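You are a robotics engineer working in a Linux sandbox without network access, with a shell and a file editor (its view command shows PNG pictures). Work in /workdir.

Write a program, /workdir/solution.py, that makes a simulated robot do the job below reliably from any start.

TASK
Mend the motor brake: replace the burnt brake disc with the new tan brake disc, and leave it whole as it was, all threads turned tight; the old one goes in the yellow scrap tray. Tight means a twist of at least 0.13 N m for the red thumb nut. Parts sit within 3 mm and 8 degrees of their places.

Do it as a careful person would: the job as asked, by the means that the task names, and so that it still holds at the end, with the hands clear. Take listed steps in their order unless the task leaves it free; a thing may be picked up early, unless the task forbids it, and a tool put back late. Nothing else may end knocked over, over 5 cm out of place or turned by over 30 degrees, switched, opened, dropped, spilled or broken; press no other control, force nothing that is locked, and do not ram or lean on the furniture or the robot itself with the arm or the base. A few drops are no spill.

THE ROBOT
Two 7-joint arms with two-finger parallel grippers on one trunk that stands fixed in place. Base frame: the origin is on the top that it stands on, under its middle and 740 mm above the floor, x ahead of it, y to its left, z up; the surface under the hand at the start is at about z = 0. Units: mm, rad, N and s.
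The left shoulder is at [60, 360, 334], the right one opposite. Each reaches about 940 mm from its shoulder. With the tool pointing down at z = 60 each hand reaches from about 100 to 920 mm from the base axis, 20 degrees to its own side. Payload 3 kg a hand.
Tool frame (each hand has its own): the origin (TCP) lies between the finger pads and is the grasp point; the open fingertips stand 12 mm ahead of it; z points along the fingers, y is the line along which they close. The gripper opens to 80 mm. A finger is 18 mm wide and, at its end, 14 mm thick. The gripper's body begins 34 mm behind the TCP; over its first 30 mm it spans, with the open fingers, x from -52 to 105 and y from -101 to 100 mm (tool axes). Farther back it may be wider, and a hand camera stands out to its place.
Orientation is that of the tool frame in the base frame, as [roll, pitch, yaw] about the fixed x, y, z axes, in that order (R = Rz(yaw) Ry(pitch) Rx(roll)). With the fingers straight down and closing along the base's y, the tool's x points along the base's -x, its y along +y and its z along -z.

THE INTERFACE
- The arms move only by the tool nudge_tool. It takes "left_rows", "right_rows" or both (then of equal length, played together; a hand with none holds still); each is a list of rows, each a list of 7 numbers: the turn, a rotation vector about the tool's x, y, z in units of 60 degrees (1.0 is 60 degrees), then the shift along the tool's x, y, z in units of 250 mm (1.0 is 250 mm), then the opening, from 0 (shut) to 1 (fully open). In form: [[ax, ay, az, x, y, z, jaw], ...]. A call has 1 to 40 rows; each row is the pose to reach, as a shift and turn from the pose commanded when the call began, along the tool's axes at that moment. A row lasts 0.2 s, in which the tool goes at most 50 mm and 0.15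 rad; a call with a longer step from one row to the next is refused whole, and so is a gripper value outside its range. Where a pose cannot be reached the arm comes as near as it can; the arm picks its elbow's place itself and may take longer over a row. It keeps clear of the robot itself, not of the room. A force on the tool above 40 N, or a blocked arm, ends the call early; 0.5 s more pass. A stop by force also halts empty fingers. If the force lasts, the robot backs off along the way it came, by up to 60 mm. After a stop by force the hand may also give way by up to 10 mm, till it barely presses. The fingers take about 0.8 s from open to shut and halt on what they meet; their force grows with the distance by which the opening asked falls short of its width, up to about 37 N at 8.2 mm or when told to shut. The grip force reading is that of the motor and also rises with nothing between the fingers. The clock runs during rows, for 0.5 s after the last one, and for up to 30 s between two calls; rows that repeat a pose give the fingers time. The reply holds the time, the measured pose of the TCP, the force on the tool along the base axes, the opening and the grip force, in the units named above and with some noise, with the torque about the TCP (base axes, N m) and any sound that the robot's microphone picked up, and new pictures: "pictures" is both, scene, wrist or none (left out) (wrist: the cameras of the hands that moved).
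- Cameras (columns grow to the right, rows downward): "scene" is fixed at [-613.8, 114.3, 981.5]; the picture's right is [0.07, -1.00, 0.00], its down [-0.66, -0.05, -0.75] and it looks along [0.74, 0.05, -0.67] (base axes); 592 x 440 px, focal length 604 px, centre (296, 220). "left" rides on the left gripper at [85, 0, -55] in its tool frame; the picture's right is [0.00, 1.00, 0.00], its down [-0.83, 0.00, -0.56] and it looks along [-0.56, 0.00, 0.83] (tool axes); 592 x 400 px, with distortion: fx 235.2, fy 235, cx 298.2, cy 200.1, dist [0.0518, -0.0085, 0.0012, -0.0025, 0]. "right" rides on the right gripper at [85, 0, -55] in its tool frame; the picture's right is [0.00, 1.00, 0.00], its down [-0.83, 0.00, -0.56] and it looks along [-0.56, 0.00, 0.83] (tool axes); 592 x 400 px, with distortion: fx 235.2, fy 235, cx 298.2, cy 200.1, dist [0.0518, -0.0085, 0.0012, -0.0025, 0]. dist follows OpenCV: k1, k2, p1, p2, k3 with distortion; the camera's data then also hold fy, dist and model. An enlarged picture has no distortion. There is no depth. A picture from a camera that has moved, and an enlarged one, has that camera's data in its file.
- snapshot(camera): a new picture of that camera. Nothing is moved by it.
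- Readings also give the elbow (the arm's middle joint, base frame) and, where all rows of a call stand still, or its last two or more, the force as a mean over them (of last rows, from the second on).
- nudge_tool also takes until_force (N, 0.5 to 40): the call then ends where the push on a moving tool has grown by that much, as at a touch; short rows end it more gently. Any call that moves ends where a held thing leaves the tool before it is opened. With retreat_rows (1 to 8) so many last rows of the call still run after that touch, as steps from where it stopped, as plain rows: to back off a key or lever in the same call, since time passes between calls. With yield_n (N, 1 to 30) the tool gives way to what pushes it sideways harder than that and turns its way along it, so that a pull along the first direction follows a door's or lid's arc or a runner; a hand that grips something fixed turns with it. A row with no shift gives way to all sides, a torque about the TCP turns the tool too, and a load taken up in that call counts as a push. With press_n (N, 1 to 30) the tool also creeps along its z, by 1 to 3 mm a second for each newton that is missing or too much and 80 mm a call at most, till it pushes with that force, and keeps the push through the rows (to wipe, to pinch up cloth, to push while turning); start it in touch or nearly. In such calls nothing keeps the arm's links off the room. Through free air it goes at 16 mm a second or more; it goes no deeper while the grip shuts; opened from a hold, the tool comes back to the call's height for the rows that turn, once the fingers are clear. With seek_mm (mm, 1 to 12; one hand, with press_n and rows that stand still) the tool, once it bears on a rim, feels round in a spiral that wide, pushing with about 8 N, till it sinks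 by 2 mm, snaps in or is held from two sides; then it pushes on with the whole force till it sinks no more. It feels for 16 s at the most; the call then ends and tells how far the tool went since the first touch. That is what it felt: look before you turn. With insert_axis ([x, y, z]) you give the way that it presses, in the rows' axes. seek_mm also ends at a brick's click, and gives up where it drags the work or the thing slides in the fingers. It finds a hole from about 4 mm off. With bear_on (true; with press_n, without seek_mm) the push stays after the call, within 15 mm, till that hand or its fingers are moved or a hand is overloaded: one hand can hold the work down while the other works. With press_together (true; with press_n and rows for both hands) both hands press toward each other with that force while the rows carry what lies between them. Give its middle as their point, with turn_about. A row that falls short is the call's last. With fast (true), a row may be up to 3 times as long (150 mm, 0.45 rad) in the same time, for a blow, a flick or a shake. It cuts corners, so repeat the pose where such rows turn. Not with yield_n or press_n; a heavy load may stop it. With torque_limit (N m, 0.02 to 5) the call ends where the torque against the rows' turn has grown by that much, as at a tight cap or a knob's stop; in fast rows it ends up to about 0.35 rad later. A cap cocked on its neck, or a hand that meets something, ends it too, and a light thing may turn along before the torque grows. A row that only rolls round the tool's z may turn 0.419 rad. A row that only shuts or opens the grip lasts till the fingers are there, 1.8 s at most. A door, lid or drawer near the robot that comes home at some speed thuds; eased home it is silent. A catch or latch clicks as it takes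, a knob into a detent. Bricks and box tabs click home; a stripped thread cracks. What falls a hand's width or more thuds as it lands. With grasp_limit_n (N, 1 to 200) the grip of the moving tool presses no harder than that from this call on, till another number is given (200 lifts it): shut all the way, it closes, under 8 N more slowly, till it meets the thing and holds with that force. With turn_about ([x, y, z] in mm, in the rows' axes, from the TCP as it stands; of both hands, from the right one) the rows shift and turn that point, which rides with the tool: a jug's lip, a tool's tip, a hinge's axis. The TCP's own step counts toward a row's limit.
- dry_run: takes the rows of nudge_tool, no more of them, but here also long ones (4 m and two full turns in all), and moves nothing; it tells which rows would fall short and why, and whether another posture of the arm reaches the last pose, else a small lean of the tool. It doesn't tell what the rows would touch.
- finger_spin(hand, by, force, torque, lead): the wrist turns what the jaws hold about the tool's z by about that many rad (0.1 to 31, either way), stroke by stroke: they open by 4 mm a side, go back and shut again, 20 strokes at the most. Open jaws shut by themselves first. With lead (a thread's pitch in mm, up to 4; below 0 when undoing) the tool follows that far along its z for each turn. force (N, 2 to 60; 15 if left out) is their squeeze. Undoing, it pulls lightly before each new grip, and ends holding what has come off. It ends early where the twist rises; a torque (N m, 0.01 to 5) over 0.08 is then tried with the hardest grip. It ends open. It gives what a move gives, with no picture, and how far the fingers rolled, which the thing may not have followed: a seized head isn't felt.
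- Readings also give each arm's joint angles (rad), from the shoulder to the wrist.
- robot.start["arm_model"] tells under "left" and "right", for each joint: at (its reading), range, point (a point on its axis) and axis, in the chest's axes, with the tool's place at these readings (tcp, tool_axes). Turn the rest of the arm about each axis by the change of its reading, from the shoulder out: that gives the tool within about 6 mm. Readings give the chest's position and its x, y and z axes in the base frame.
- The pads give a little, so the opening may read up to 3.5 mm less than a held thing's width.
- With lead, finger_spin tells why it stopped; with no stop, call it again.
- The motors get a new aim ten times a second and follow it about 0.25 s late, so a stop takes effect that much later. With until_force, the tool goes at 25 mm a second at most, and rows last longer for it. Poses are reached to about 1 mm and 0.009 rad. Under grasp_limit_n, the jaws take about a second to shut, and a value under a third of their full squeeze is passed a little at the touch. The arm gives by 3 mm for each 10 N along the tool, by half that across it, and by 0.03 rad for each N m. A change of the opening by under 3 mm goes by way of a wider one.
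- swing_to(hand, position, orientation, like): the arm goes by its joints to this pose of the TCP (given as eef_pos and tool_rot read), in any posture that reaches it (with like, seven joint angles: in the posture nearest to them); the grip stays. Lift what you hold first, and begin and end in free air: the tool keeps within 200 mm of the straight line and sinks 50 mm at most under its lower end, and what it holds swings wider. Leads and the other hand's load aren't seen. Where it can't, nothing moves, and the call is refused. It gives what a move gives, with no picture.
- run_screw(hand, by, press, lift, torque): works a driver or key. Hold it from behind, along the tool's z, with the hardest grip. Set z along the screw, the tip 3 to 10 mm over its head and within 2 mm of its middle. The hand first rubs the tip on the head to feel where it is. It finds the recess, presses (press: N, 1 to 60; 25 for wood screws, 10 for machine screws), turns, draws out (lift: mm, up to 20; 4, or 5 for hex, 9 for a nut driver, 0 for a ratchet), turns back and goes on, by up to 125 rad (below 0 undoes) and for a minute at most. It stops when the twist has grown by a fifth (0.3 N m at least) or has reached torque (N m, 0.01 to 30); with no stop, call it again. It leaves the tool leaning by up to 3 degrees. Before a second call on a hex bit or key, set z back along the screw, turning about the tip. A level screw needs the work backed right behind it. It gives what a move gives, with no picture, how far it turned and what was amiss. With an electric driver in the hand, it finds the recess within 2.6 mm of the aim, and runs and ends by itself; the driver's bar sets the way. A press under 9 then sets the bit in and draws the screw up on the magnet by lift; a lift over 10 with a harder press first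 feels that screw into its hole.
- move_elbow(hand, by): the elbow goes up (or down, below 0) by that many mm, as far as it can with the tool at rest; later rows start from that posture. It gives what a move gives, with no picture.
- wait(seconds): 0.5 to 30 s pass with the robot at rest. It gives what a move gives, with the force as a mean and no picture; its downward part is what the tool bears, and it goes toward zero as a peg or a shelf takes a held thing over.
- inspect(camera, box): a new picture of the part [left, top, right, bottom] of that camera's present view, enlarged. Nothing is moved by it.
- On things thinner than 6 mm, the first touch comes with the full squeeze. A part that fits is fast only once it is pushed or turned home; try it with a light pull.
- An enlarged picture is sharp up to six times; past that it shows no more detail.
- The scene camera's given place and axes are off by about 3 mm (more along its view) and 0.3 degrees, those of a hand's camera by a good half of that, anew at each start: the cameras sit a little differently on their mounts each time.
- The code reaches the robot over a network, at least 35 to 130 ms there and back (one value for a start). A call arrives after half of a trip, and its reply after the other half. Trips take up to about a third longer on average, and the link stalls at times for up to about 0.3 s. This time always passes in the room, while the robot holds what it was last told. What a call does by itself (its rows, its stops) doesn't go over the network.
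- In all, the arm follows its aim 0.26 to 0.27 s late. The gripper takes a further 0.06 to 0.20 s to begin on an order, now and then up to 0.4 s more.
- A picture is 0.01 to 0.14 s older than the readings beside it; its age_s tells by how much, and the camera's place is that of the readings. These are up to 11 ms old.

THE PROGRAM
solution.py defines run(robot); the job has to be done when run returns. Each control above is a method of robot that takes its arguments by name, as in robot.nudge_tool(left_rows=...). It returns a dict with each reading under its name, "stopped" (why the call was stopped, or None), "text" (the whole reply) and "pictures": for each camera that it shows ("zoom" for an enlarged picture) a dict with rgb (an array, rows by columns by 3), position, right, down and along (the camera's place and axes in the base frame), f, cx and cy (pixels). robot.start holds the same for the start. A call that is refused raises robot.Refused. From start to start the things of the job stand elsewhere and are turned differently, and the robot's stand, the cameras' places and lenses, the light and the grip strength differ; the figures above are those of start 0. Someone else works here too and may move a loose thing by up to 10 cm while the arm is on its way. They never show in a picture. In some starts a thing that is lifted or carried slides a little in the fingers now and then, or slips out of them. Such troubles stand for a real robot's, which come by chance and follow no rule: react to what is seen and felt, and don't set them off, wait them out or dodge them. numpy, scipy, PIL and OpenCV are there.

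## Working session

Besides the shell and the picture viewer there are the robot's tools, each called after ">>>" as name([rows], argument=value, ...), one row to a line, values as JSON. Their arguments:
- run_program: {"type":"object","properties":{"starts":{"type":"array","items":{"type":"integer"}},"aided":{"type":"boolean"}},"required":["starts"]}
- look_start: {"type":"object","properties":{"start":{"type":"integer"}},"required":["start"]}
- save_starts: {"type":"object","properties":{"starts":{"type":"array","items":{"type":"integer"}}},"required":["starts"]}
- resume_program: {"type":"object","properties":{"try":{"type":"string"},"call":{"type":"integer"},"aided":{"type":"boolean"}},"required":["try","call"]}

Start 0 reads:
time: 0.0
left_eef_pos: [326.5, 424.0, 318.9]
left_tool_rot: [-3.141, 0.0, -3.141]
left_contact_force: [-0.6, -0.8, 0.0]
left_wrist_torque: [-0.02, 0.02, -0.02]
left_grip_width: 80.0
left_grip_force: 0.1
left_joint angles: [-0.012, -0.937, -0.209, 2.866, -0.18, 1.208, -0.073]
left_elbow: [-147.0, 375.2, 586.9]
right_eef_pos: [555.7, 65.6, 326.8]
right_tool_rot: [-3.142, 0.0, -3.142]
right_contact_force: [0.1, 0.7, 0.1]
right_wrist_torque: [0.0, 0.0, 0.03]
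right_grip_width: 79.9
right_grip_force: 0.1
right_joint angles: [0.639, 0.328, 0.08, 1.642, -0.028, 1.173, 0.728]
right_elbow: [200.3, -247.1, 609.5]
chest position: [-0.2, 0.1, 334.1]
chest axes: [[1.0, -0.0002, 0.0], [0.0002, 1.0, 0.0], [0.0, 0.0, 1.0]]
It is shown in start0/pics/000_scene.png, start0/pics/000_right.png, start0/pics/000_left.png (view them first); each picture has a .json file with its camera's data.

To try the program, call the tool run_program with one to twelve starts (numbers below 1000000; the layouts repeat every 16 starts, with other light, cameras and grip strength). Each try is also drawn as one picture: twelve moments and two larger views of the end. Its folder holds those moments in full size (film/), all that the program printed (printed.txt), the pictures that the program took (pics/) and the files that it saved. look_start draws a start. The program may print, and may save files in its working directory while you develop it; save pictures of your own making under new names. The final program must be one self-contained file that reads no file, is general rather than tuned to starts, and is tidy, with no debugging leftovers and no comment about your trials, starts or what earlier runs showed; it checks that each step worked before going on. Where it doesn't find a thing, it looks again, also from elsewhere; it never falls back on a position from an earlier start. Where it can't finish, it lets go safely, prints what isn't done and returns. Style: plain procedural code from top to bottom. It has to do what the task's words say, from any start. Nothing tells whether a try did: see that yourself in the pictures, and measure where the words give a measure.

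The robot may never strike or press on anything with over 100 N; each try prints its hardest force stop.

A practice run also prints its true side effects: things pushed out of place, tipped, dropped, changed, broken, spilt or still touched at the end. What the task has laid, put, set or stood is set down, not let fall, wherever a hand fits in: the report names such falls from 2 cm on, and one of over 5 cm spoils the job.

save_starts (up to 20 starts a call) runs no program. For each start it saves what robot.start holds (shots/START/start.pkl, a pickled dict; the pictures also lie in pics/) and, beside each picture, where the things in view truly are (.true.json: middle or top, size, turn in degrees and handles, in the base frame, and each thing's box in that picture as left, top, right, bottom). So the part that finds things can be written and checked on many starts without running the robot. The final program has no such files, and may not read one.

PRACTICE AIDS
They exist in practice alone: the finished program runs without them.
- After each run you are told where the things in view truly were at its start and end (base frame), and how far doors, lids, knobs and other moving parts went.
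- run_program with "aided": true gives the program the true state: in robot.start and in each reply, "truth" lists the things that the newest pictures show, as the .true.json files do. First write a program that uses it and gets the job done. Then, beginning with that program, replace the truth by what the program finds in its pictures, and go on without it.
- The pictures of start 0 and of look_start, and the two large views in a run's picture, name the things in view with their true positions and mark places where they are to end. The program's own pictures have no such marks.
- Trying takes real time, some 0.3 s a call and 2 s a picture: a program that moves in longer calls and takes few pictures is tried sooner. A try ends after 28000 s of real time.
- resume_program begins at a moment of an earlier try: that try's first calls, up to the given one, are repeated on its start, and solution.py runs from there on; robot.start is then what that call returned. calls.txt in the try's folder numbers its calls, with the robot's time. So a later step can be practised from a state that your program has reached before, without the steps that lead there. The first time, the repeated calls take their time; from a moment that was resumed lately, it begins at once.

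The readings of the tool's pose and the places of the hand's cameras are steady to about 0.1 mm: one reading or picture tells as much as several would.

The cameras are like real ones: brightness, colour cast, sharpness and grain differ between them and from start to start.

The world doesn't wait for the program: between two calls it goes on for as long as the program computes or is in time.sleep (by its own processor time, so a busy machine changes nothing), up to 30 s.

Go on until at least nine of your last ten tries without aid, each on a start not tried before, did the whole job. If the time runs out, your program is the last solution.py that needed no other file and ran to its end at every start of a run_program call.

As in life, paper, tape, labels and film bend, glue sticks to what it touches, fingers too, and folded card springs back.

```bash
cd /workdir; ls -laR . | head -50; for f in start0/pics/*.json; do echo $f; cat $f; echo; done; nproc; python3 -c "import cv2, scipy, numpy; print(cv2.__version__, scipy.__version__, numpy.__version__)"
```

```text
.:
total 16
drwxr-xr-x  4 agent agent 4096 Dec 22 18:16 .
drwxr-xr-x 22 root  root  4096 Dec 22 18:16 ..
drwxr-xr-x  2 agent agent 4096 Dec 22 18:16 pics
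drwxr-xr-x  3 agent agent 4096 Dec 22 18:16 start0

./pics:
total 8
drwxr-xr-x 2 agent agent 4096 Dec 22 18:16 .
drwxr-xr-x 4 agent agent 4096 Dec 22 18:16 ..

./start0:
total 12
drwxr-xr-x 3 agent agent 4096 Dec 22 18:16 .
drwxr-xr-x 4 agent agent 4096 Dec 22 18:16 ..
drwxr-xr-x 2 agent agent 4096 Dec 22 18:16 pics

./start0/pics:
total 952
drwxr-xr-x 2 agent agent   4096 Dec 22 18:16 .
drwxr-xr-x 3 agent agent   4096 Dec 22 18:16 ..
-rw-r--r-- 1 agent agent    273 Jan  1  1970 000_left.json
-rw-r--r-- 1 agent agent 278452 Jan  1  1970 000_left.png
-rw-r--r-- 1 agent agent    272 Jan  1  1970 000_right.json
-rw-r--r-- 1 agent agent 319986 Jan  1  1970 000_right.png
-rw-r--r-- 1 agent agent    196 Jan  1  1970 000_scene.json
-rw-r--r-- 1 agent agent 350643 Jan  1  1970 000_scene.png
start0/pics/000_left.json
{"position": [241.0, 424.1, 374.6], "right": [0.0016, 1.0, -0.0011], "down": [0.8281, -0.0008, 0.5607], "along": [0.5607, -0.0018, -0.8281], "f": 235.2, "cx": 298.2, "cy": 200.1, "fy": 235.0, "dist": [0.0518, -0.0085, 0.0012, -0.0025, 0], "model": "radial", "age_s": 0.037}
start0/pics/000_right.json
{"position": [471.4, 66.5, 381.5], "right": [0.0015, 1.0, -0.0008], "down": [0.8281, -0.0008, 0.5606], "along": [0.5606, -0.0015, -0.8281], "f": 235.2, "cx": 298.2, "cy": 200.1, "fy": 235.0, "dist": [0.0518, -0.0085, 0.0012, -0.0025, 0], "model": "radial", "age_s": 0.034}
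start0/pics/000_scene.json
{"position": [-613.8, 114.3, 981.5], "right": [0.0695, -0.9976, 0.0], "down": [-0.6642, -0.0463, -0.7461], "along": [0.7443, 0.0519, -0.6658], "f": 604.4, "cx": 296.0, "cy": 220.0, "age_s": 0.096}
2
4.12.0 1.16.1 2.3.5
```

View /workdir/start0/pics/000_scene.png

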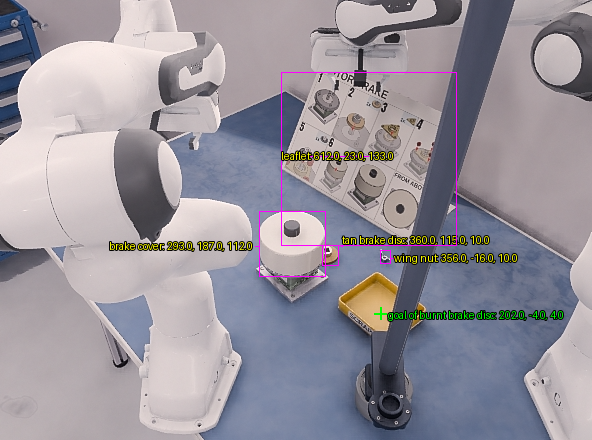

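View /workdir/start0/pics/000_right.png

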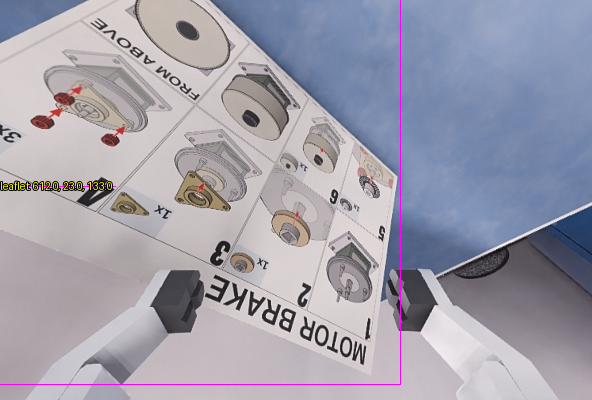

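View /workdir/start0/pics/000_left.png

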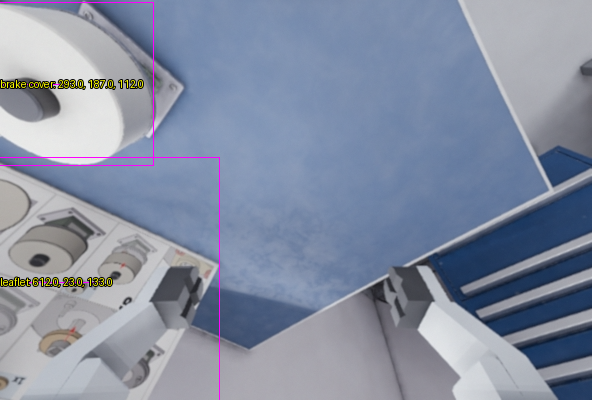

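>>> save_starts(starts=[0,1,2,3,4,5,6,7,8,9,10,11,12,13,14,15])

```text
shots/0: start.pkl, pics/000_scene.true.json, pics/000_right.true.json, pics/000_left.true.json
shots/1: start.pkl, pics/000_scene.true.json, pics/000_right.true.json, pics/000_left.true.json
shots/2: start.pkl, pics/000_scene.true.json, pics/000_right.true.json, pics/000_left.true.json
shots/3: start.pkl, pics/000_scene.true.json, pics/000_right.true.json, pics/000_left.true.json
shots/4: start.pkl, pics/000_scene.true.json, pics/000_right.true.json, pics/000_left.true.json
shots/5: start.pkl, pics/000_scene.true.json, pics/000_right.true.json, pics/000_left.true.json
shots/6: start.pkl, pics/000_scene.true.json, pics/000_right.true.json, pics/000_left.true.json
shots/7: start.pkl, pics/000_scene.true.json, pics/000_right.true.json, pics/000_left.true.json
shots/8: start.pkl, pics/000_scene.true.json, pics/000_right.true.json, pics/000_left.true.json
shots/9: start.pkl, pics/000_scene.true.json, pics/000_right.true.json, pics/000_left.true.json
shots/10: start.pkl, pics/000_scene.true.json, pics/000_right.true.json, pics/000_left.true.json
shots/11: start.pkl, pics/000_scene.true.json, pics/000_right.true.json, pics/000_left.true.json
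shots/12: start.pkl, pics/000_scene.true.json, pics/000_right.true.json, pics/000_left.true.json
shots/13: start.pkl, pics/000_scene.true.json, pics/000_right.true.json, pics/000_left.true.json
shots/14: start.pkl, pics/000_scene.true.json, pics/000_right.true.json, pics/000_left.true.json
shots/15: start.pkl, pics/000_scene.true.json, pics/000_right.true.json, pics/000_left.true.json
```

```bash
cd /workdir; ls shots/0 shots/0/pics; cat shots/0/pics/*.true.json; python3 - <<'E'
import pickle, json, numpy as np
from PIL import Image
s=pickle.load(open('shots/0/start.pkl','rb'))
for k,v in s.items():
    if k=='pictures':
        for c,p in v.items(): print(c,{a:(b if a!='rgb' else b.shape) for a,b in p.items()})
    else: print(k,v)
W=Image.new('RGB',(592*4,440*4))
for i in range(16):
    s=pickle.load(open(f'shots/{i}/start.pkl','rb'))
    W.paste(Image.fromarray(s['pictures']['scene']['rgb']),(592*(i%4),440*(i//4)))
W.save('pics/all_scene.png')
E
```

```text
shots/0:
pics
start.pkl

shots/0/pics:
000_left.json
000_left.png
000_left.true.json
000_right.json
000_right.png
000_right.true.json
000_scene.json
000_scene.png
000_scene.true.json
{"time_s": 0.0, "things": [{"name": "tan brake disc", "centre": [360.0, 115.0, 10.0], "size": [56.0, 56.0, 19.0], "yaw": -164.0, "tilt": 0, "foot_top_z": [0.0, 19.0]}, {"name": "brake cover", "centre": [293.0, 187.0, 112.0], "size": [135.0, 135.0, 79.0], "yaw": -135.0, "tilt": 0, "foot_top_z": [72.0, 151.0], "box": [-16, 2, 153, 165]}, {"name": "brk scrap", "top": [202.0, -4.0, 4.0], "size": [134.0, 114.0], "yaw": -135.0}, {"name": "leaflet", "centre": [612.0, 23.0, 133.0], "size": [420.0, 193.0, 265.0], "yaw": -130.0, "tilt": 0, "foot_top_z": [0.0, 265.0], "box": [-17, 157, 219, 411]}, {"name": "wing nut", "centre": [356.0, -16.0, 10.0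], "size": [38.0, 12.0, 19.0], "yaw": -147.0, "tilt": 0, "foot_top_z": [0.0, 19.0]}]}{"time_s": 0.0, "things": [{"name": "tan brake disc", "centre": [360.0, 115.0, 10.0], "size": [56.0, 56.0, 19.0], "yaw": -164.0, "tilt": 0, "foot_top_z": [0.0, 19.0]}, {"name": "brake cover", "centre": [293.0, 187.0, 112.0], "size": [135.0, 135.0, 79.0], "yaw": -135.0, "tilt": 0, "foot_top_z": [72.0, 151.0]}, {"name": "brk scrap", "top": [202.0, -4.0, 4.0], "size": [134.0, 114.0], "yaw": -135.0}, {"name": "leaflet", "centre": [612.0, 23.0, 133.0], "size": [420.0, 193.0, 265.0], "yaw": -130.0, "tilt": 0, "foot_top_z": [0.0, 265.0], "box": [-16, -10, 400, 384]}, {"name": "wing nut", "centre": [356.0, -16.0, 10.0], "size": [38.0, 12.0, 19.0], "yaw": -147.0, "tilt": 0, "foot_top_z": [0.0, 19.0]}]}{"time_s": 0.0, "things": [{"name": "tan brake disc", "centre": [360.0, 115.0, 10.0], "size": [56.0, 56.0, 19.0], "yaw": -164.0, "tilt": 0, "foot_top_z": [0.0, 19.0], "box": [322, 245, 338, 265]}, {"name": "brake cover", "centre": [293.0, 187.0, 112.0], "size": [135.0, 135.0, 79.0], "yaw": -135.0, "tilt": 0, "foot_top_z": [72.0, 151.0], "box": [259, 211, 325, 276]}, {"name": "brk scrap", "top": [202.0, -4.0, 4.0], "size": [134.0, 114.0], "yaw": -135.0}, {"name": "leaflet", "centre": [612.0, 23.0, 133.0], "size": [420.0, 193.0, 265.0], "yaw": -130.0, "tilt": 0, "foot_top_z": [0.0, 265.0], "box": [281, 72, 456, 245]}, {"name": "wing nut", "centre": [356.0, -16.0, 10.0], "size": [38.0, 12.0, 19.0], "yaw": -147.0, "tilt": 0, "foot_top_z": [0.0, 19.0], "box": [380, 250, 390, 263]}]}stopped None
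text time: 0.0
left_eef_pos: [326.5, 424.0, 318.9]
left_tool_rot: [-3.141, 0.0, -3.141]
left_contact_force: [-0.6, -0.8, 0.0]
left_wrist_torque: [-0.02, 0.02, -0.02]
left_grip_width: 80.0
left_grip_force: 0.1
left_joint angles: [-0.012, -0.937, -0.209, 2.866, -0.18, 1.208, -0.073]
left_elbow: [-147.0, 375.2, 586.9]
right_eef_pos: [555.7, 65.6, 326.8]
right_tool_rot: [-3.142, 0.0, -3.142]
right_contact_force: [0.1, 0.7, 0.1]
right_wrist_torque: [0.0, 0.0, 0.03]
right_grip_width: 79.9
right_grip_force: 0.1
right_joint angles: [0.639, 0.328, 0.08, 1.642, -0.028, 1.173, 0.728]
right_elbow: [200.3, -247.1, 609.5]
chest position: [-0.2, 0.1, 334.1]
chest axes: [[1.0, -0.0002, 0.0], [0.0002, 1.0, 0.0], [0.0, 0.0, 1.0]]
time 0.0
left_eef_pos [326.5, 424.0, 318.9]
left_tool_rot [-3.141, 0.0, -3.141]
left_contact_force [-0.6, -0.8, 0.0]
left_wrist_torque [-0.02, 0.02, -0.02]
left_grip_width 80.0
left_grip_force 0.1
left_joint angles [-0.012, -0.937, -0.209, 2.866, -0.18, 1.208, -0.073]
left_elbow [-147.0, 375.2, 586.9]
right_eef_pos [555.7, 65.6, 326.8]
right_tool_rot [-3.142, 0.0, -3.142]
right_contact_force [0.1, 0.7, 0.1]
right_wrist_torque [0.0, 0.0, 0.03]
right_grip_width 79.9
right_grip_force 0.1
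right_joint angles [0.639, 0.328, 0.08, 1.642, -0.028, 1.173, 0.728]
right_elbow [200.3, -247.1, 609.5]
chest position [-0.2, 0.1, 334.1]
chest axes [[1.0, -0.0002, 0.0], [0.0002, 1.0, 0.0], [0.0, 0.0, 1.0]]
scene {'position': array([-613.8,  114.3,  981.5]), 'right': array([ 0.0695, -0.9976,  0.    ]), 'down': array([-0.6642, -0.0463, -0.7461]), 'along': array([ 0.7443,  0.0519, -0.6658]), 'f': 604.4, 'cx': 296.0, 'cy': 220.0, 'age_s': 0.096, 'rgb': (440, 592, 3)}
right {'position': array([471.4,  66.5, 381.5]), 'right': array([ 1.5e-03,  1.0e+00, -8.0e-04]), 'down': array([ 8.281e-01, -8.000e-04,  5.606e-01]), 'along': array([ 0.5606, -0.0015, -0.8281]), 'f': 235.2, 'cx': 298.2, 'cy': 200.1, 'fy': 235.0, 'dist': array([ 0.0518, -0.0085,  0.0012, -0.0025,  0.    ]), 'model': 'radial', 'age_s': 0.034, 'rgb': (400, 592, 3)}
left {'position': array([241. , 424.1, 374.6]), 'right': array([ 0.0016,  1.    , -0.0011]), 'down': array([ 8.281e-01, -8.000e-04,  5.607e-01]), 'along': array([ 0.5607, -0.0018, -0.8281]), 'f': 235.2, 'cx': 298.2, 'cy': 200.1, 'fy': 235.0, 'dist': array([ 0.0518, -0.0085,  0.0012, -0.0025,  0.    ]), 'model': 'radial', 'age_s': 0.037, 'rgb': (400, 592, 3)}
arm_model {'left': {'at': [-0.01152, -0.93689, -0.20979, 2.86513, -0.18047, 1.20829, -0.07261], 'range': [[-2.86234, 2.86234], [-1.72788, 1.72788], [-2.86234, 2.86234], [0.10472, 3.03687], [-2.86234, 2.86234], [-0.57596, 3.12414], [-3.64774, 2.07694]], 'point': [[60.0, 360.0, 0.0], [60.0, 360.0, 0.0], [-194.6, 357.0, 187.2], [-147.0, 374.8, 252.2], [238.7, 417.6, 191.9], [238.7, 417.6, 191.9], [326.5, 424.0, 84.9]], 'axis': [[0.0, 0.0, -1.0], [-0.0116, 0.9999, 0.0], [0.8056, 0.0093, -0.5923], [-0.1347, 0.9766, -0.1678], [-0.9325, -0.0677, 0.3547], [-0.0724, 0.9974, 0.0], [0.0001, 0.0, 1.0]], 'slides':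 [False, False, False, False, False, False, False], 'tcp': [326.5, 424.0, -15.1], 'tool_axes': [[-1.0, 0.0002, 0.0001], [0.0002, 1.0, 0.0], [-0.0001, 0.0, -1.0]]}, 'right': {'at': [0.63949, 0.32847, 0.08081, 1.64183, -0.02827, 1.17251, 0.72728], 'range': [[-2.86234, 2.86234], [-1.72788, 1.72788], [-2.86234, 2.86234], [0.10472, 3.03687], [-2.86234, 2.86234], [-0.57596, 3.12414], [-3.64774, 2.07694]], 'point': [[60.0, -360.0, 0.0], [60.0, -360.0, 0.0], [141.8, -299.2, 299.1], [200.3, -247.4, 272.6], [490.2, 7.4, 199.7], [490.2, 7.4, 199.7], [555.9, 65.9, 92.7]], 'axis': [[0.0, 0.0, 1.0], [-0.5968, 0.8024, 0.0], [0.2588, 0.1925, 0.9466], [-0.6562, 0.7542, 0.026], [0.6887, 0.6126, -0.3878], [-0.6646, 0.7472, -0.0001], [0.0, -0.0001, -1.0]], 'slides': [False, False, False, False, False, False, False], 'tcp': [555.9, 65.9, -7.3], 'tool_axes': [[-1.0, 0.0003, 0.0], [0.0003, 1.0, -0.0001], [0.0, -0.0001, -1.0]]}}
```

View /workdir/pics/all_scene.png

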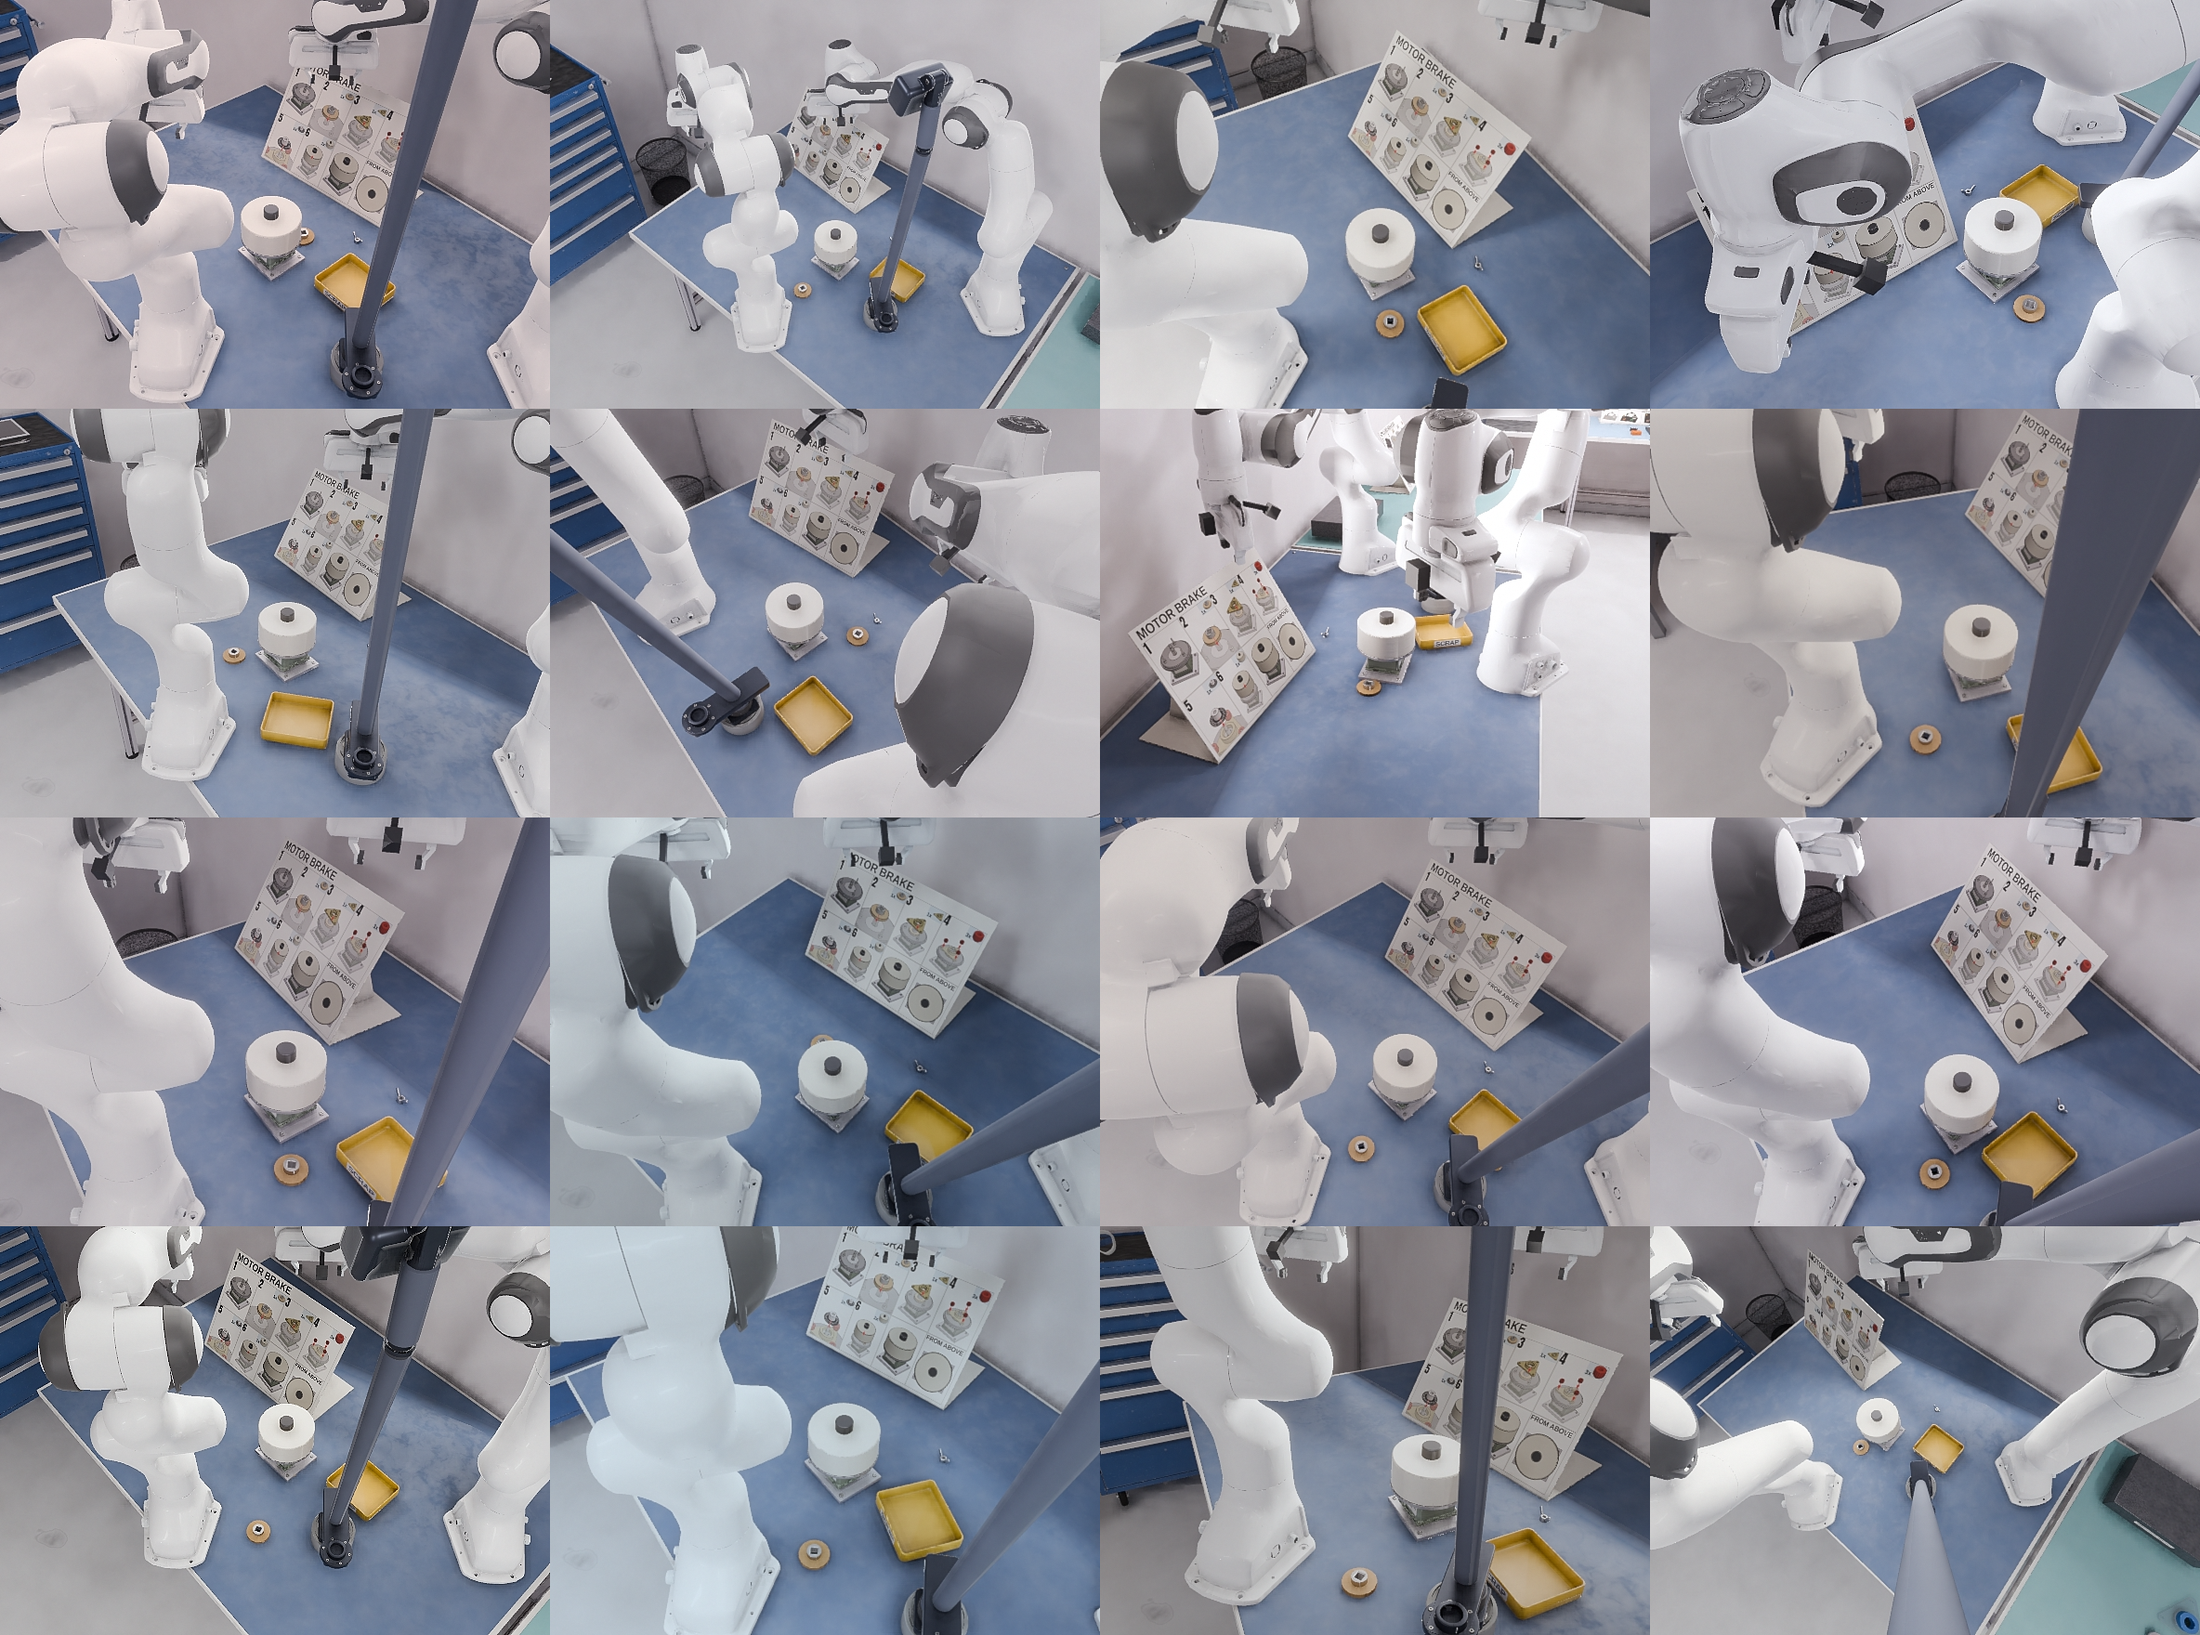

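```bash
cd /workdir; python3 - <<'E'
import pickle, json, numpy as np
for i in range(16):
    s=pickle.load(open(f'shots/{i}/start.pkl','rb'))
    print(i, s['left_eef_pos'], s['left_tool_rot'], s['right_eef_pos'], s['right_tool_rot'], s['chest position'], s['pictures']['scene']['position'], s['pictures']['scene']['f'], s['pictures']['left']['f'], s['pictures']['left']['rgb'].shape)
    for t in json.load(open(f'shots/{i}/pics/000_scene.true.json'))['things']:
        print('    ',t['name'],t.get('centre',t.get('top')),t['size'],t['yaw'],t.get('foot_top_z'))
E
cat > solution.py <<'E'
import numpy as np
from PIL import Image
def run(robot):
    r=robot.inspect(camera="right", box=[0,0,200,200]); print(r['text'], {k:v for k,v in r['pictures']['zoom'].items() if k!='rgb'}, r['pictures']['zoom']['rgb'].shape)
    robot.inspect(camera="right", box=[150,130,290,290])
    robot.inspect(camera="right", box=[240,160,390,320])
    robot.inspect(camera="right", box=[290,110,410,230])
    robot.inspect(camera="right", box=[180,30,370,190])
    robot.inspect(camera="scene", box=[240,190,360,310])
    robot.inspect(camera="scene", box=[280,70,460,250])
E
```

```text
0 [326.5, 424.0, 318.9] [-3.141, 0.0, -3.141] [555.7, 65.6, 326.8] [-3.142, 0.0, -3.142] [-0.2, 0.1, 334.1] [-613.8  114.3  981.5] 604.4 235.2 (400, 592, 3)
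     tan brake disc [360.0, 115.0, 10.0] [56.0, 56.0, 19.0] -164.0 [0.0, 19.0]
     brake cover [293.0, 187.0, 112.0] [135.0, 135.0, 79.0] -135.0 [72.0, 151.0]
     brk scrap [202.0, -4.0, 4.0] [134.0, 114.0] -135.0 None
     leaflet [612.0, 23.0, 133.0] [420.0, 193.0, 265.0] -130.0 [0.0, 265.0]
     wing nut [356.0, -16.0, 10.0] [38.0, 12.0, 19.0] -147.0 [0.0, 19.0]
1 [448.0, 500.3, 395.5] [3.142, 0.0, 3.141] [553.8, 82.7, 329.4] [3.141, 0.0, 3.141] [0.2, -0.0, 334.2] [-913.   237.6 1477. ] 604.4 235.2 (400, 592, 3)
     tan brake disc [112.0, 230.0, 10.0] [56.0, 56.0, 19.0] -65.0 [0.0, 19.0]
     brake cover [223.0, 117.0, 112.0] [135.0, 135.0, 79.0] -135.0 [72.0, 151.0]
     brk scrap [131.0, -74.0, 4.0] [134.0, 114.0] -135.0 None
     leaflet [653.0, 84.0, 133.0] [420.0, 193.0, 265.0] -142.0 [0.0, 265.0]
2 [452.6, 478.4, 404.7] [3.142, 0.0, -3.141] [629.1, 3.0, 386.2] [3.142, 0.002, 3.142] [-0.1, 0.1, 334.0] [-147.4   69.4  878.9] 486.1 235.2 (400, 592, 3)
     tan brake disc [177.0, 133.0, 10.0] [56.0, 56.0, 19.0] 14.0 [0.0, 19.0]
     brake cover [293.0, 187.0, 112.0] [135.0, 135.0, 79.0] -135.0 [72.0, 151.0]
     brk scrap [202.0, -4.0, 4.0] [134.0, 114.0] -135.0 None
     leaflet [589.0, 151.0, 133.0] [420.0, 193.0, 265.0] -129.0 [0.0, 265.0]
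3 [479.3, 451.2, 340.7] [3.141, 0.0, 3.141] [536.3, 24.8, 401.6] [-3.141, 0.0, -3.141] [0.1, 0.2, 334.2] [299.3 789.7 859.3] 604.4 235.2 (400, 592, 3)
     tan brake disc [167.0, 204.0, 10.0] [56.0, 56.0, 19.0] 75.0 [0.0, 19.0]
     brake cover [223.0, 117.0, 112.0] [135.0, 135.0, 79.0] -135.0 [72.0, 151.0]
     brk scrap [131.0, -74.0, 4.0] [134.0, 114.0] -135.0 None
     leaflet [523.0, 116.0, 133.0] [420.0, 193.0, 265.0] -139.0 [0.0, 265.0]
4 [445.8, 502.6, 310.5] [3.141, 0.0, 3.142] [540.1, 36.6, 368.7] [-3.142, 0.0, 3.142] [0.0, 0.2, 334.1] [-757.7   59.1  900.4] 604.4 235.2 (400, 592, 3)
     tan brake disc [288.0, 318.0, 10.0] [56.0, 56.0, 19.0] 154.0 [0.0, 19.0]
     brake cover [293.0, 187.0, 112.0] [135.0, 135.0, 79.0] -135.0 [72.0, 151.0]
     brk scrap [88.0, 135.0, 4.0] [134.0, 114.0] 87.0 None
     leaflet [705.0, 84.0, 133.0] [420.0, 193.0, 265.0] -138.0 [0.0, 265.0]
5 [513.7, 294.5, 313.7] [3.141, 0.0, 3.142] [459.5, -155.7, 307.2] [-3.141, 0.0, 3.141] [0.1, -0.1, 333.9] [ -81.3 -389.1  878.1] 433.8 235.2 (400, 592, 3)
     tan brake disc [341.0, -14.0, 10.0] [56.0, 56.0, 19.0] 106.0 [0.0, 19.0]
     brake cover [225.0, 90.0, 112.0] [135.0, 135.0, 79.0] -90.0 [72.0, 151.0]
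     brk scrap [120.0, -109.0, 4.0] [134.0, 114.0] 92.0 None
     leaflet [516.0, 367.0, 133.0] [420.0, 193.0, 265.0] -78.0 [0.0, 265.0]
     wing nut [413.0, -10.0, 10.0] [38.0, 12.0, 19.0] -102.0 [0.0, 19.0]
6 [412.5, 530.1, 370.2] [-3.141, 0.0, -3.142] [599.9, 80.0, 336.9] [-3.141, 0.0, -3.141] [-0.1, -0.1, 334.0] [ 887.9 1141.3  794.1] 604.4 235.2 (400, 592, 3)
     tan brake disc [372.0, 241.0, 10.0] [56.0, 56.0, 19.0] -140.0 [0.0, 19.0]
     brake cover [293.0, 187.0, 112.0] [135.0, 135.0, 79.0] -135.0 [72.0, 151.0]
     brk scrap [93.0, 137.0, 4.0] [134.0, 114.0] 160.0 None
     leaflet [635.0, 96.0, 133.0] [420.0, 193.0, 265.0] -141.0 [0.0, 265.0]
     wing nut [356.0, -16.0, 10.0] [38.0, 12.0, 19.0] -147.0 [0.0, 19.0]
7 [355.0, 524.1, 377.4] [3.142, 0.0, -3.142] [537.0, 0.8, 363.3] [3.141, 0.0, 3.142] [0.0, 0.1, 334.0] [-270.1   -6.8  814. ] 531.4 235.2 (400, 592, 3)
     tan brake disc [112.0, 202.0, 10.0] [56.0, 56.0, 19.0] -87.0 [0.0, 19.0]
     brake cover [293.0, 187.0, 112.0] [135.0, 135.0, 79.0] -135.0 [72.0, 151.0]
     leaflet [724.0, 210.0, 133.0] [420.0, 193.0, 265.0] -124.0 [0.0, 265.0]
8 [458.4, 490.9, 334.2] [-3.141, 0.0, -3.142] [481.1, 63.6, 407.3] [-3.142, 0.0, 3.141] [0.0, -0.1, 334.0] [-355.6   62.4  769.3] 592.2 235.2 (400, 592, 3)
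     tan brake disc [165.0, 152.0, 10.0] [56.0, 56.0, 19.0] -172.0 [0.0, 19.0]
     brake cover [293.0, 187.0, 112.0] [135.0, 135.0, 79.0] -135.0 [72.0, 151.0]
     brk scrap [202.0, -4.0, 4.0] [134.0, 114.0] -135.0 None
     leaflet [694.0, 206.0, 133.0] [420.0, 193.0, 265.0] -137.0 [0.0, 265.0]
     wing nut [356.0, -16.0, 10.0] [38.0, 12.0, 19.0] -147.0 [0.0, 19.0]
9 [519.2, 385.7, 379.7] [-3.141, 0.0, 3.141] [529.9, 14.3, 386.0] [3.141, 0.0, -3.141] [0.0, -0.1, 334.0] [-237.4  162.6  904.5] 497.6 235.2 (400, 592, 3)
     tan brake disc [363.0, 128.0, 10.0] [56.0, 56.0, 19.0] -64.0 [0.0, 19.0]
     brake cover [223.0, 117.0, 112.0] [135.0, 135.0, 79.0] -135.0 [72.0, 151.0]
     brk scrap [131.0, -74.0, 4.0] [134.0, 114.0] -135.0 None
     leaflet [581.0, -57.0, 133.0] [420.0, 193.0, 265.0] -135.0 [0.0, 265.0]
10 [381.0, 438.4, 407.8] [-3.142, 0.0, 3.141] [611.1, -12.4, 359.5] [3.141, 0.0, -3.141] [0.1, 0.1, 333.9] [-289.8  151.6  936.6] 484.9 235.2 (400, 592, 3)
     tan brake disc [74.0, 201.0, 10.0] [56.0, 56.0, 19.0] 17.0 [0.0, 19.0]
     brake cover [223.0, 117.0, 112.0] [135.0, 135.0, 79.0] -135.0 [72.0, 151.0]
     brk scrap [131.0, -74.0, 4.0] [134.0, 114.0] -135.0 None
     leaflet [560.0, -37.0, 133.0] [420.0, 193.0, 265.0] -138.0 [0.0, 265.0]
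11 [490.9, 458.4, 327.4] [3.141, 0.0, 3.142] [648.6, -27.0, 337.9] [3.142, 0.0, 3.142] [-0.1, -0.1, 334.2] [-221.7   95.7  878.1] 512.1 235.2 (400, 592, 3)
     tan brake disc [98.0, 140.0, 10.0] [56.0, 56.0, 19.0] 27.0 [0.0, 19.0]
     brake cover [223.0, 117.0, 112.0] [135.0, 135.0, 79.0] -135.0 [72.0, 151.0]
     brk scrap [164.0, -28.0, 4.0] [134.0, 114.0] 140.0 None
     leaflet [600.0, 63.0, 133.0] [420.0, 193.0, 265.0] -142.0 [0.0, 265.0]
12 [436.6, 437.1, 358.5] [3.141, 0.0, -3.142] [482.1, 54.5, 384.4] [-3.142, 0.0, 3.141] [-0.1, 0.1, 334.0] [-550.3  107.9 1216.6] 604.4 235.2 (400, 592, 3)
     tan brake disc [4.0, 173.0, 10.0] [56.0, 56.0, 19.0] 74.0 [0.0, 19.0]
     brake cover [223.0, 117.0, 112.0] [135.0, 135.0, 79.0] -135.0 [72.0, 151.0]
     brk scrap [131.0, -74.0, 4.0] [134.0, 114.0] -135.0 None
     leaflet [524.0, 154.0, 133.0] [420.0, 193.0, 265.0] -133.0 [0.0, 265.0]
13 [391.2, 546.1, 404.2] [-3.142, 0.0, -3.141] [574.1, 105.9, 327.1] [-3.141, 0.0, 3.142] [-0.2, 0.1, 334.0] [-344.6  125.2  836.7] 553.0 235.2 (400, 592, 3)
     tan brake disc [96.0, 211.0, 10.0] [56.0, 56.0, 19.0] -176.0 [0.0, 19.0]
     brake cover [293.0, 187.0, 112.0] [135.0, 135.0, 79.0] -135.0 [72.0, 151.0]
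     brk scrap [193.0, 32.0, 4.0] [134.0, 114.0] -155.0 None
     leaflet [695.0, 112.0, 133.0] [420.0, 193.0, 265.0] -122.0 [0.0, 265.0]
     wing nut [356.0, -16.0, 10.0] [38.0, 12.0, 19.0] -147.0 [0.0, 19.0]
14 [465.3, 484.4, 342.7] [3.141, 0.0, -3.141] [484.9, 15.6, 394.2] [3.141, 0.0, 3.142] [0.0, 0.0, 334.0] [-515.3  -72.6  641.4] 566.1 235.2 (400, 592, 3)
     tan brake disc [19.0, 165.0, 10.0] [56.0, 56.0, 19.0] 80.0 [0.0, 19.0]
     brake cover [223.0, 117.0, 112.0] [135.0, 135.0, 79.0] -135.0 [72.0, 151.0]
     brk scrap [131.0, -74.0, 4.0] [134.0, 114.0] -135.0 None
     leaflet [526.0, 49.0, 133.0] [420.0, 193.0, 265.0] -120.0 [0.0, 265.0]
     wing nut [285.0, -87.0, 10.0] [38.0, 12.0, 19.0] -147.0 [0.0, 19.0]
15 [422.5, 522.2, 373.1] [-3.141, 0.0, 3.142] [485.1, -7.3, 380.7] [-3.141, 0.0, 3.141] [-0.1, 0.1, 334.1] [-106.7   -5.4  885.4] 275.7 235.2 (400, 592, 3)
     tan brake disc [167.0, 199.0, 10.0] [56.0, 56.0, 19.0] -157.0 [0.0, 19.0]
     brake cover [223.0, 117.0, 112.0] [135.0, 135.0, 79.0] -135.0 [72.0, 151.0]
     brk scrap [131.0, -74.0, 4.0] [134.0, 114.0] -135.0 None
     leaflet [621.0, 229.0, 133.0] [420.0, 193.0, 265.0] -145.0 [0.0, 265.0]
```

>>> run_program(starts=[0], aided=true)

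```text
start 0: the program ran to its end; ended at 1 s after 7 calls; force stops 0; side effects: none; picture: runs/002_start0/film.png
truly, at the start (base frame, mm): tan brake disc middle [360.0, 115.0, 10.0], turned -164.0 degrees; brake cover middle [293.0, 187.0, 112.0], turned -135.0 degrees; brk scrap top [202.0, -4.0, 4.0], turned -135.0 degrees; leaflet middle [612.0, 23.0, 133.0], turned -130.0 degrees; wing nut middle [356.0, -16.0, 10.0], turned -147.0 degrees
truly, at the end (base frame, mm): tan brake disc middle [360.0, 115.0, 10.0], turned -164.0 degrees; brake cover middle [293.0, 187.0, 112.0], turned -135.0 degrees; brk scrap top [202.0, -4.0, 4.0], turned -135.0 degrees; leaflet middle [612.0, 23.0, 133.0], turned -130.0 degrees; wing nut middle [356.0, -16.0, 10.0], turned -147.0 degrees
2.07 times; it has an f, cx and cy of its own {'position': array([471.3,  66.6, 381.6]), 'right': array([ 0.0016,  1.    , -0.0011]), 'down': array([ 8.281e-01, -6.000e-04,  5.607e-01]), 'along': array([ 0.5607, -0.0019, -0.8281]), 'f': 485.9, 'cx': 600.3, 'cy': 399.2, 'age_s': 0.024} (399, 592, 3)
```

```bash
cd /workdir; ls -R runs/002_start0; cat runs/002_start0/calls.txt; python3 - <<'E'
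from PIL import Image
import glob
fs=sorted(glob.glob('runs/002_start0/pics/*zoom*.png'))
W=Image.new('RGB',(592*3,440*3))
for i,f in enumerate(fs):
    im=Image.open(f)
    if i<5: im=im.rotate(180)
    W.paste(im,(592*(i%3),440*(i//3)))
W.save('pics/m.png')
E
```

```text
runs/002_start0:
calls.txt
film
film.png
pics
printed.txt
solution.py

runs/002_start0/film:
00_0s.png
01_0s.png
02_0s.png
03_0s.png
04_0s.png
05_0s.png
06_1s.png
07_1s.png
08_1s.png
09_1s.png
10_1s.png
11_1s.png

runs/002_start0/pics:
000_left.json
000_left.png
000_right.json
000_right.png
000_scene.json
000_scene.png
001_zoom.json
001_zoom.png
002_zoom.json
002_zoom.png
003_zoom.json
003_zoom.png
004_zoom.json
004_zoom.png
005_zoom.json
005_zoom.png
006_zoom.json
006_zoom.png
007_zoom.json
007_zoom.png
1 0.1 s inspect
2 0.2 s inspect
3 0.4 s inspect
4 0.5 s inspect
5 0.6 s inspect
6 0.8 s inspect
7 0.9 s inspect
```

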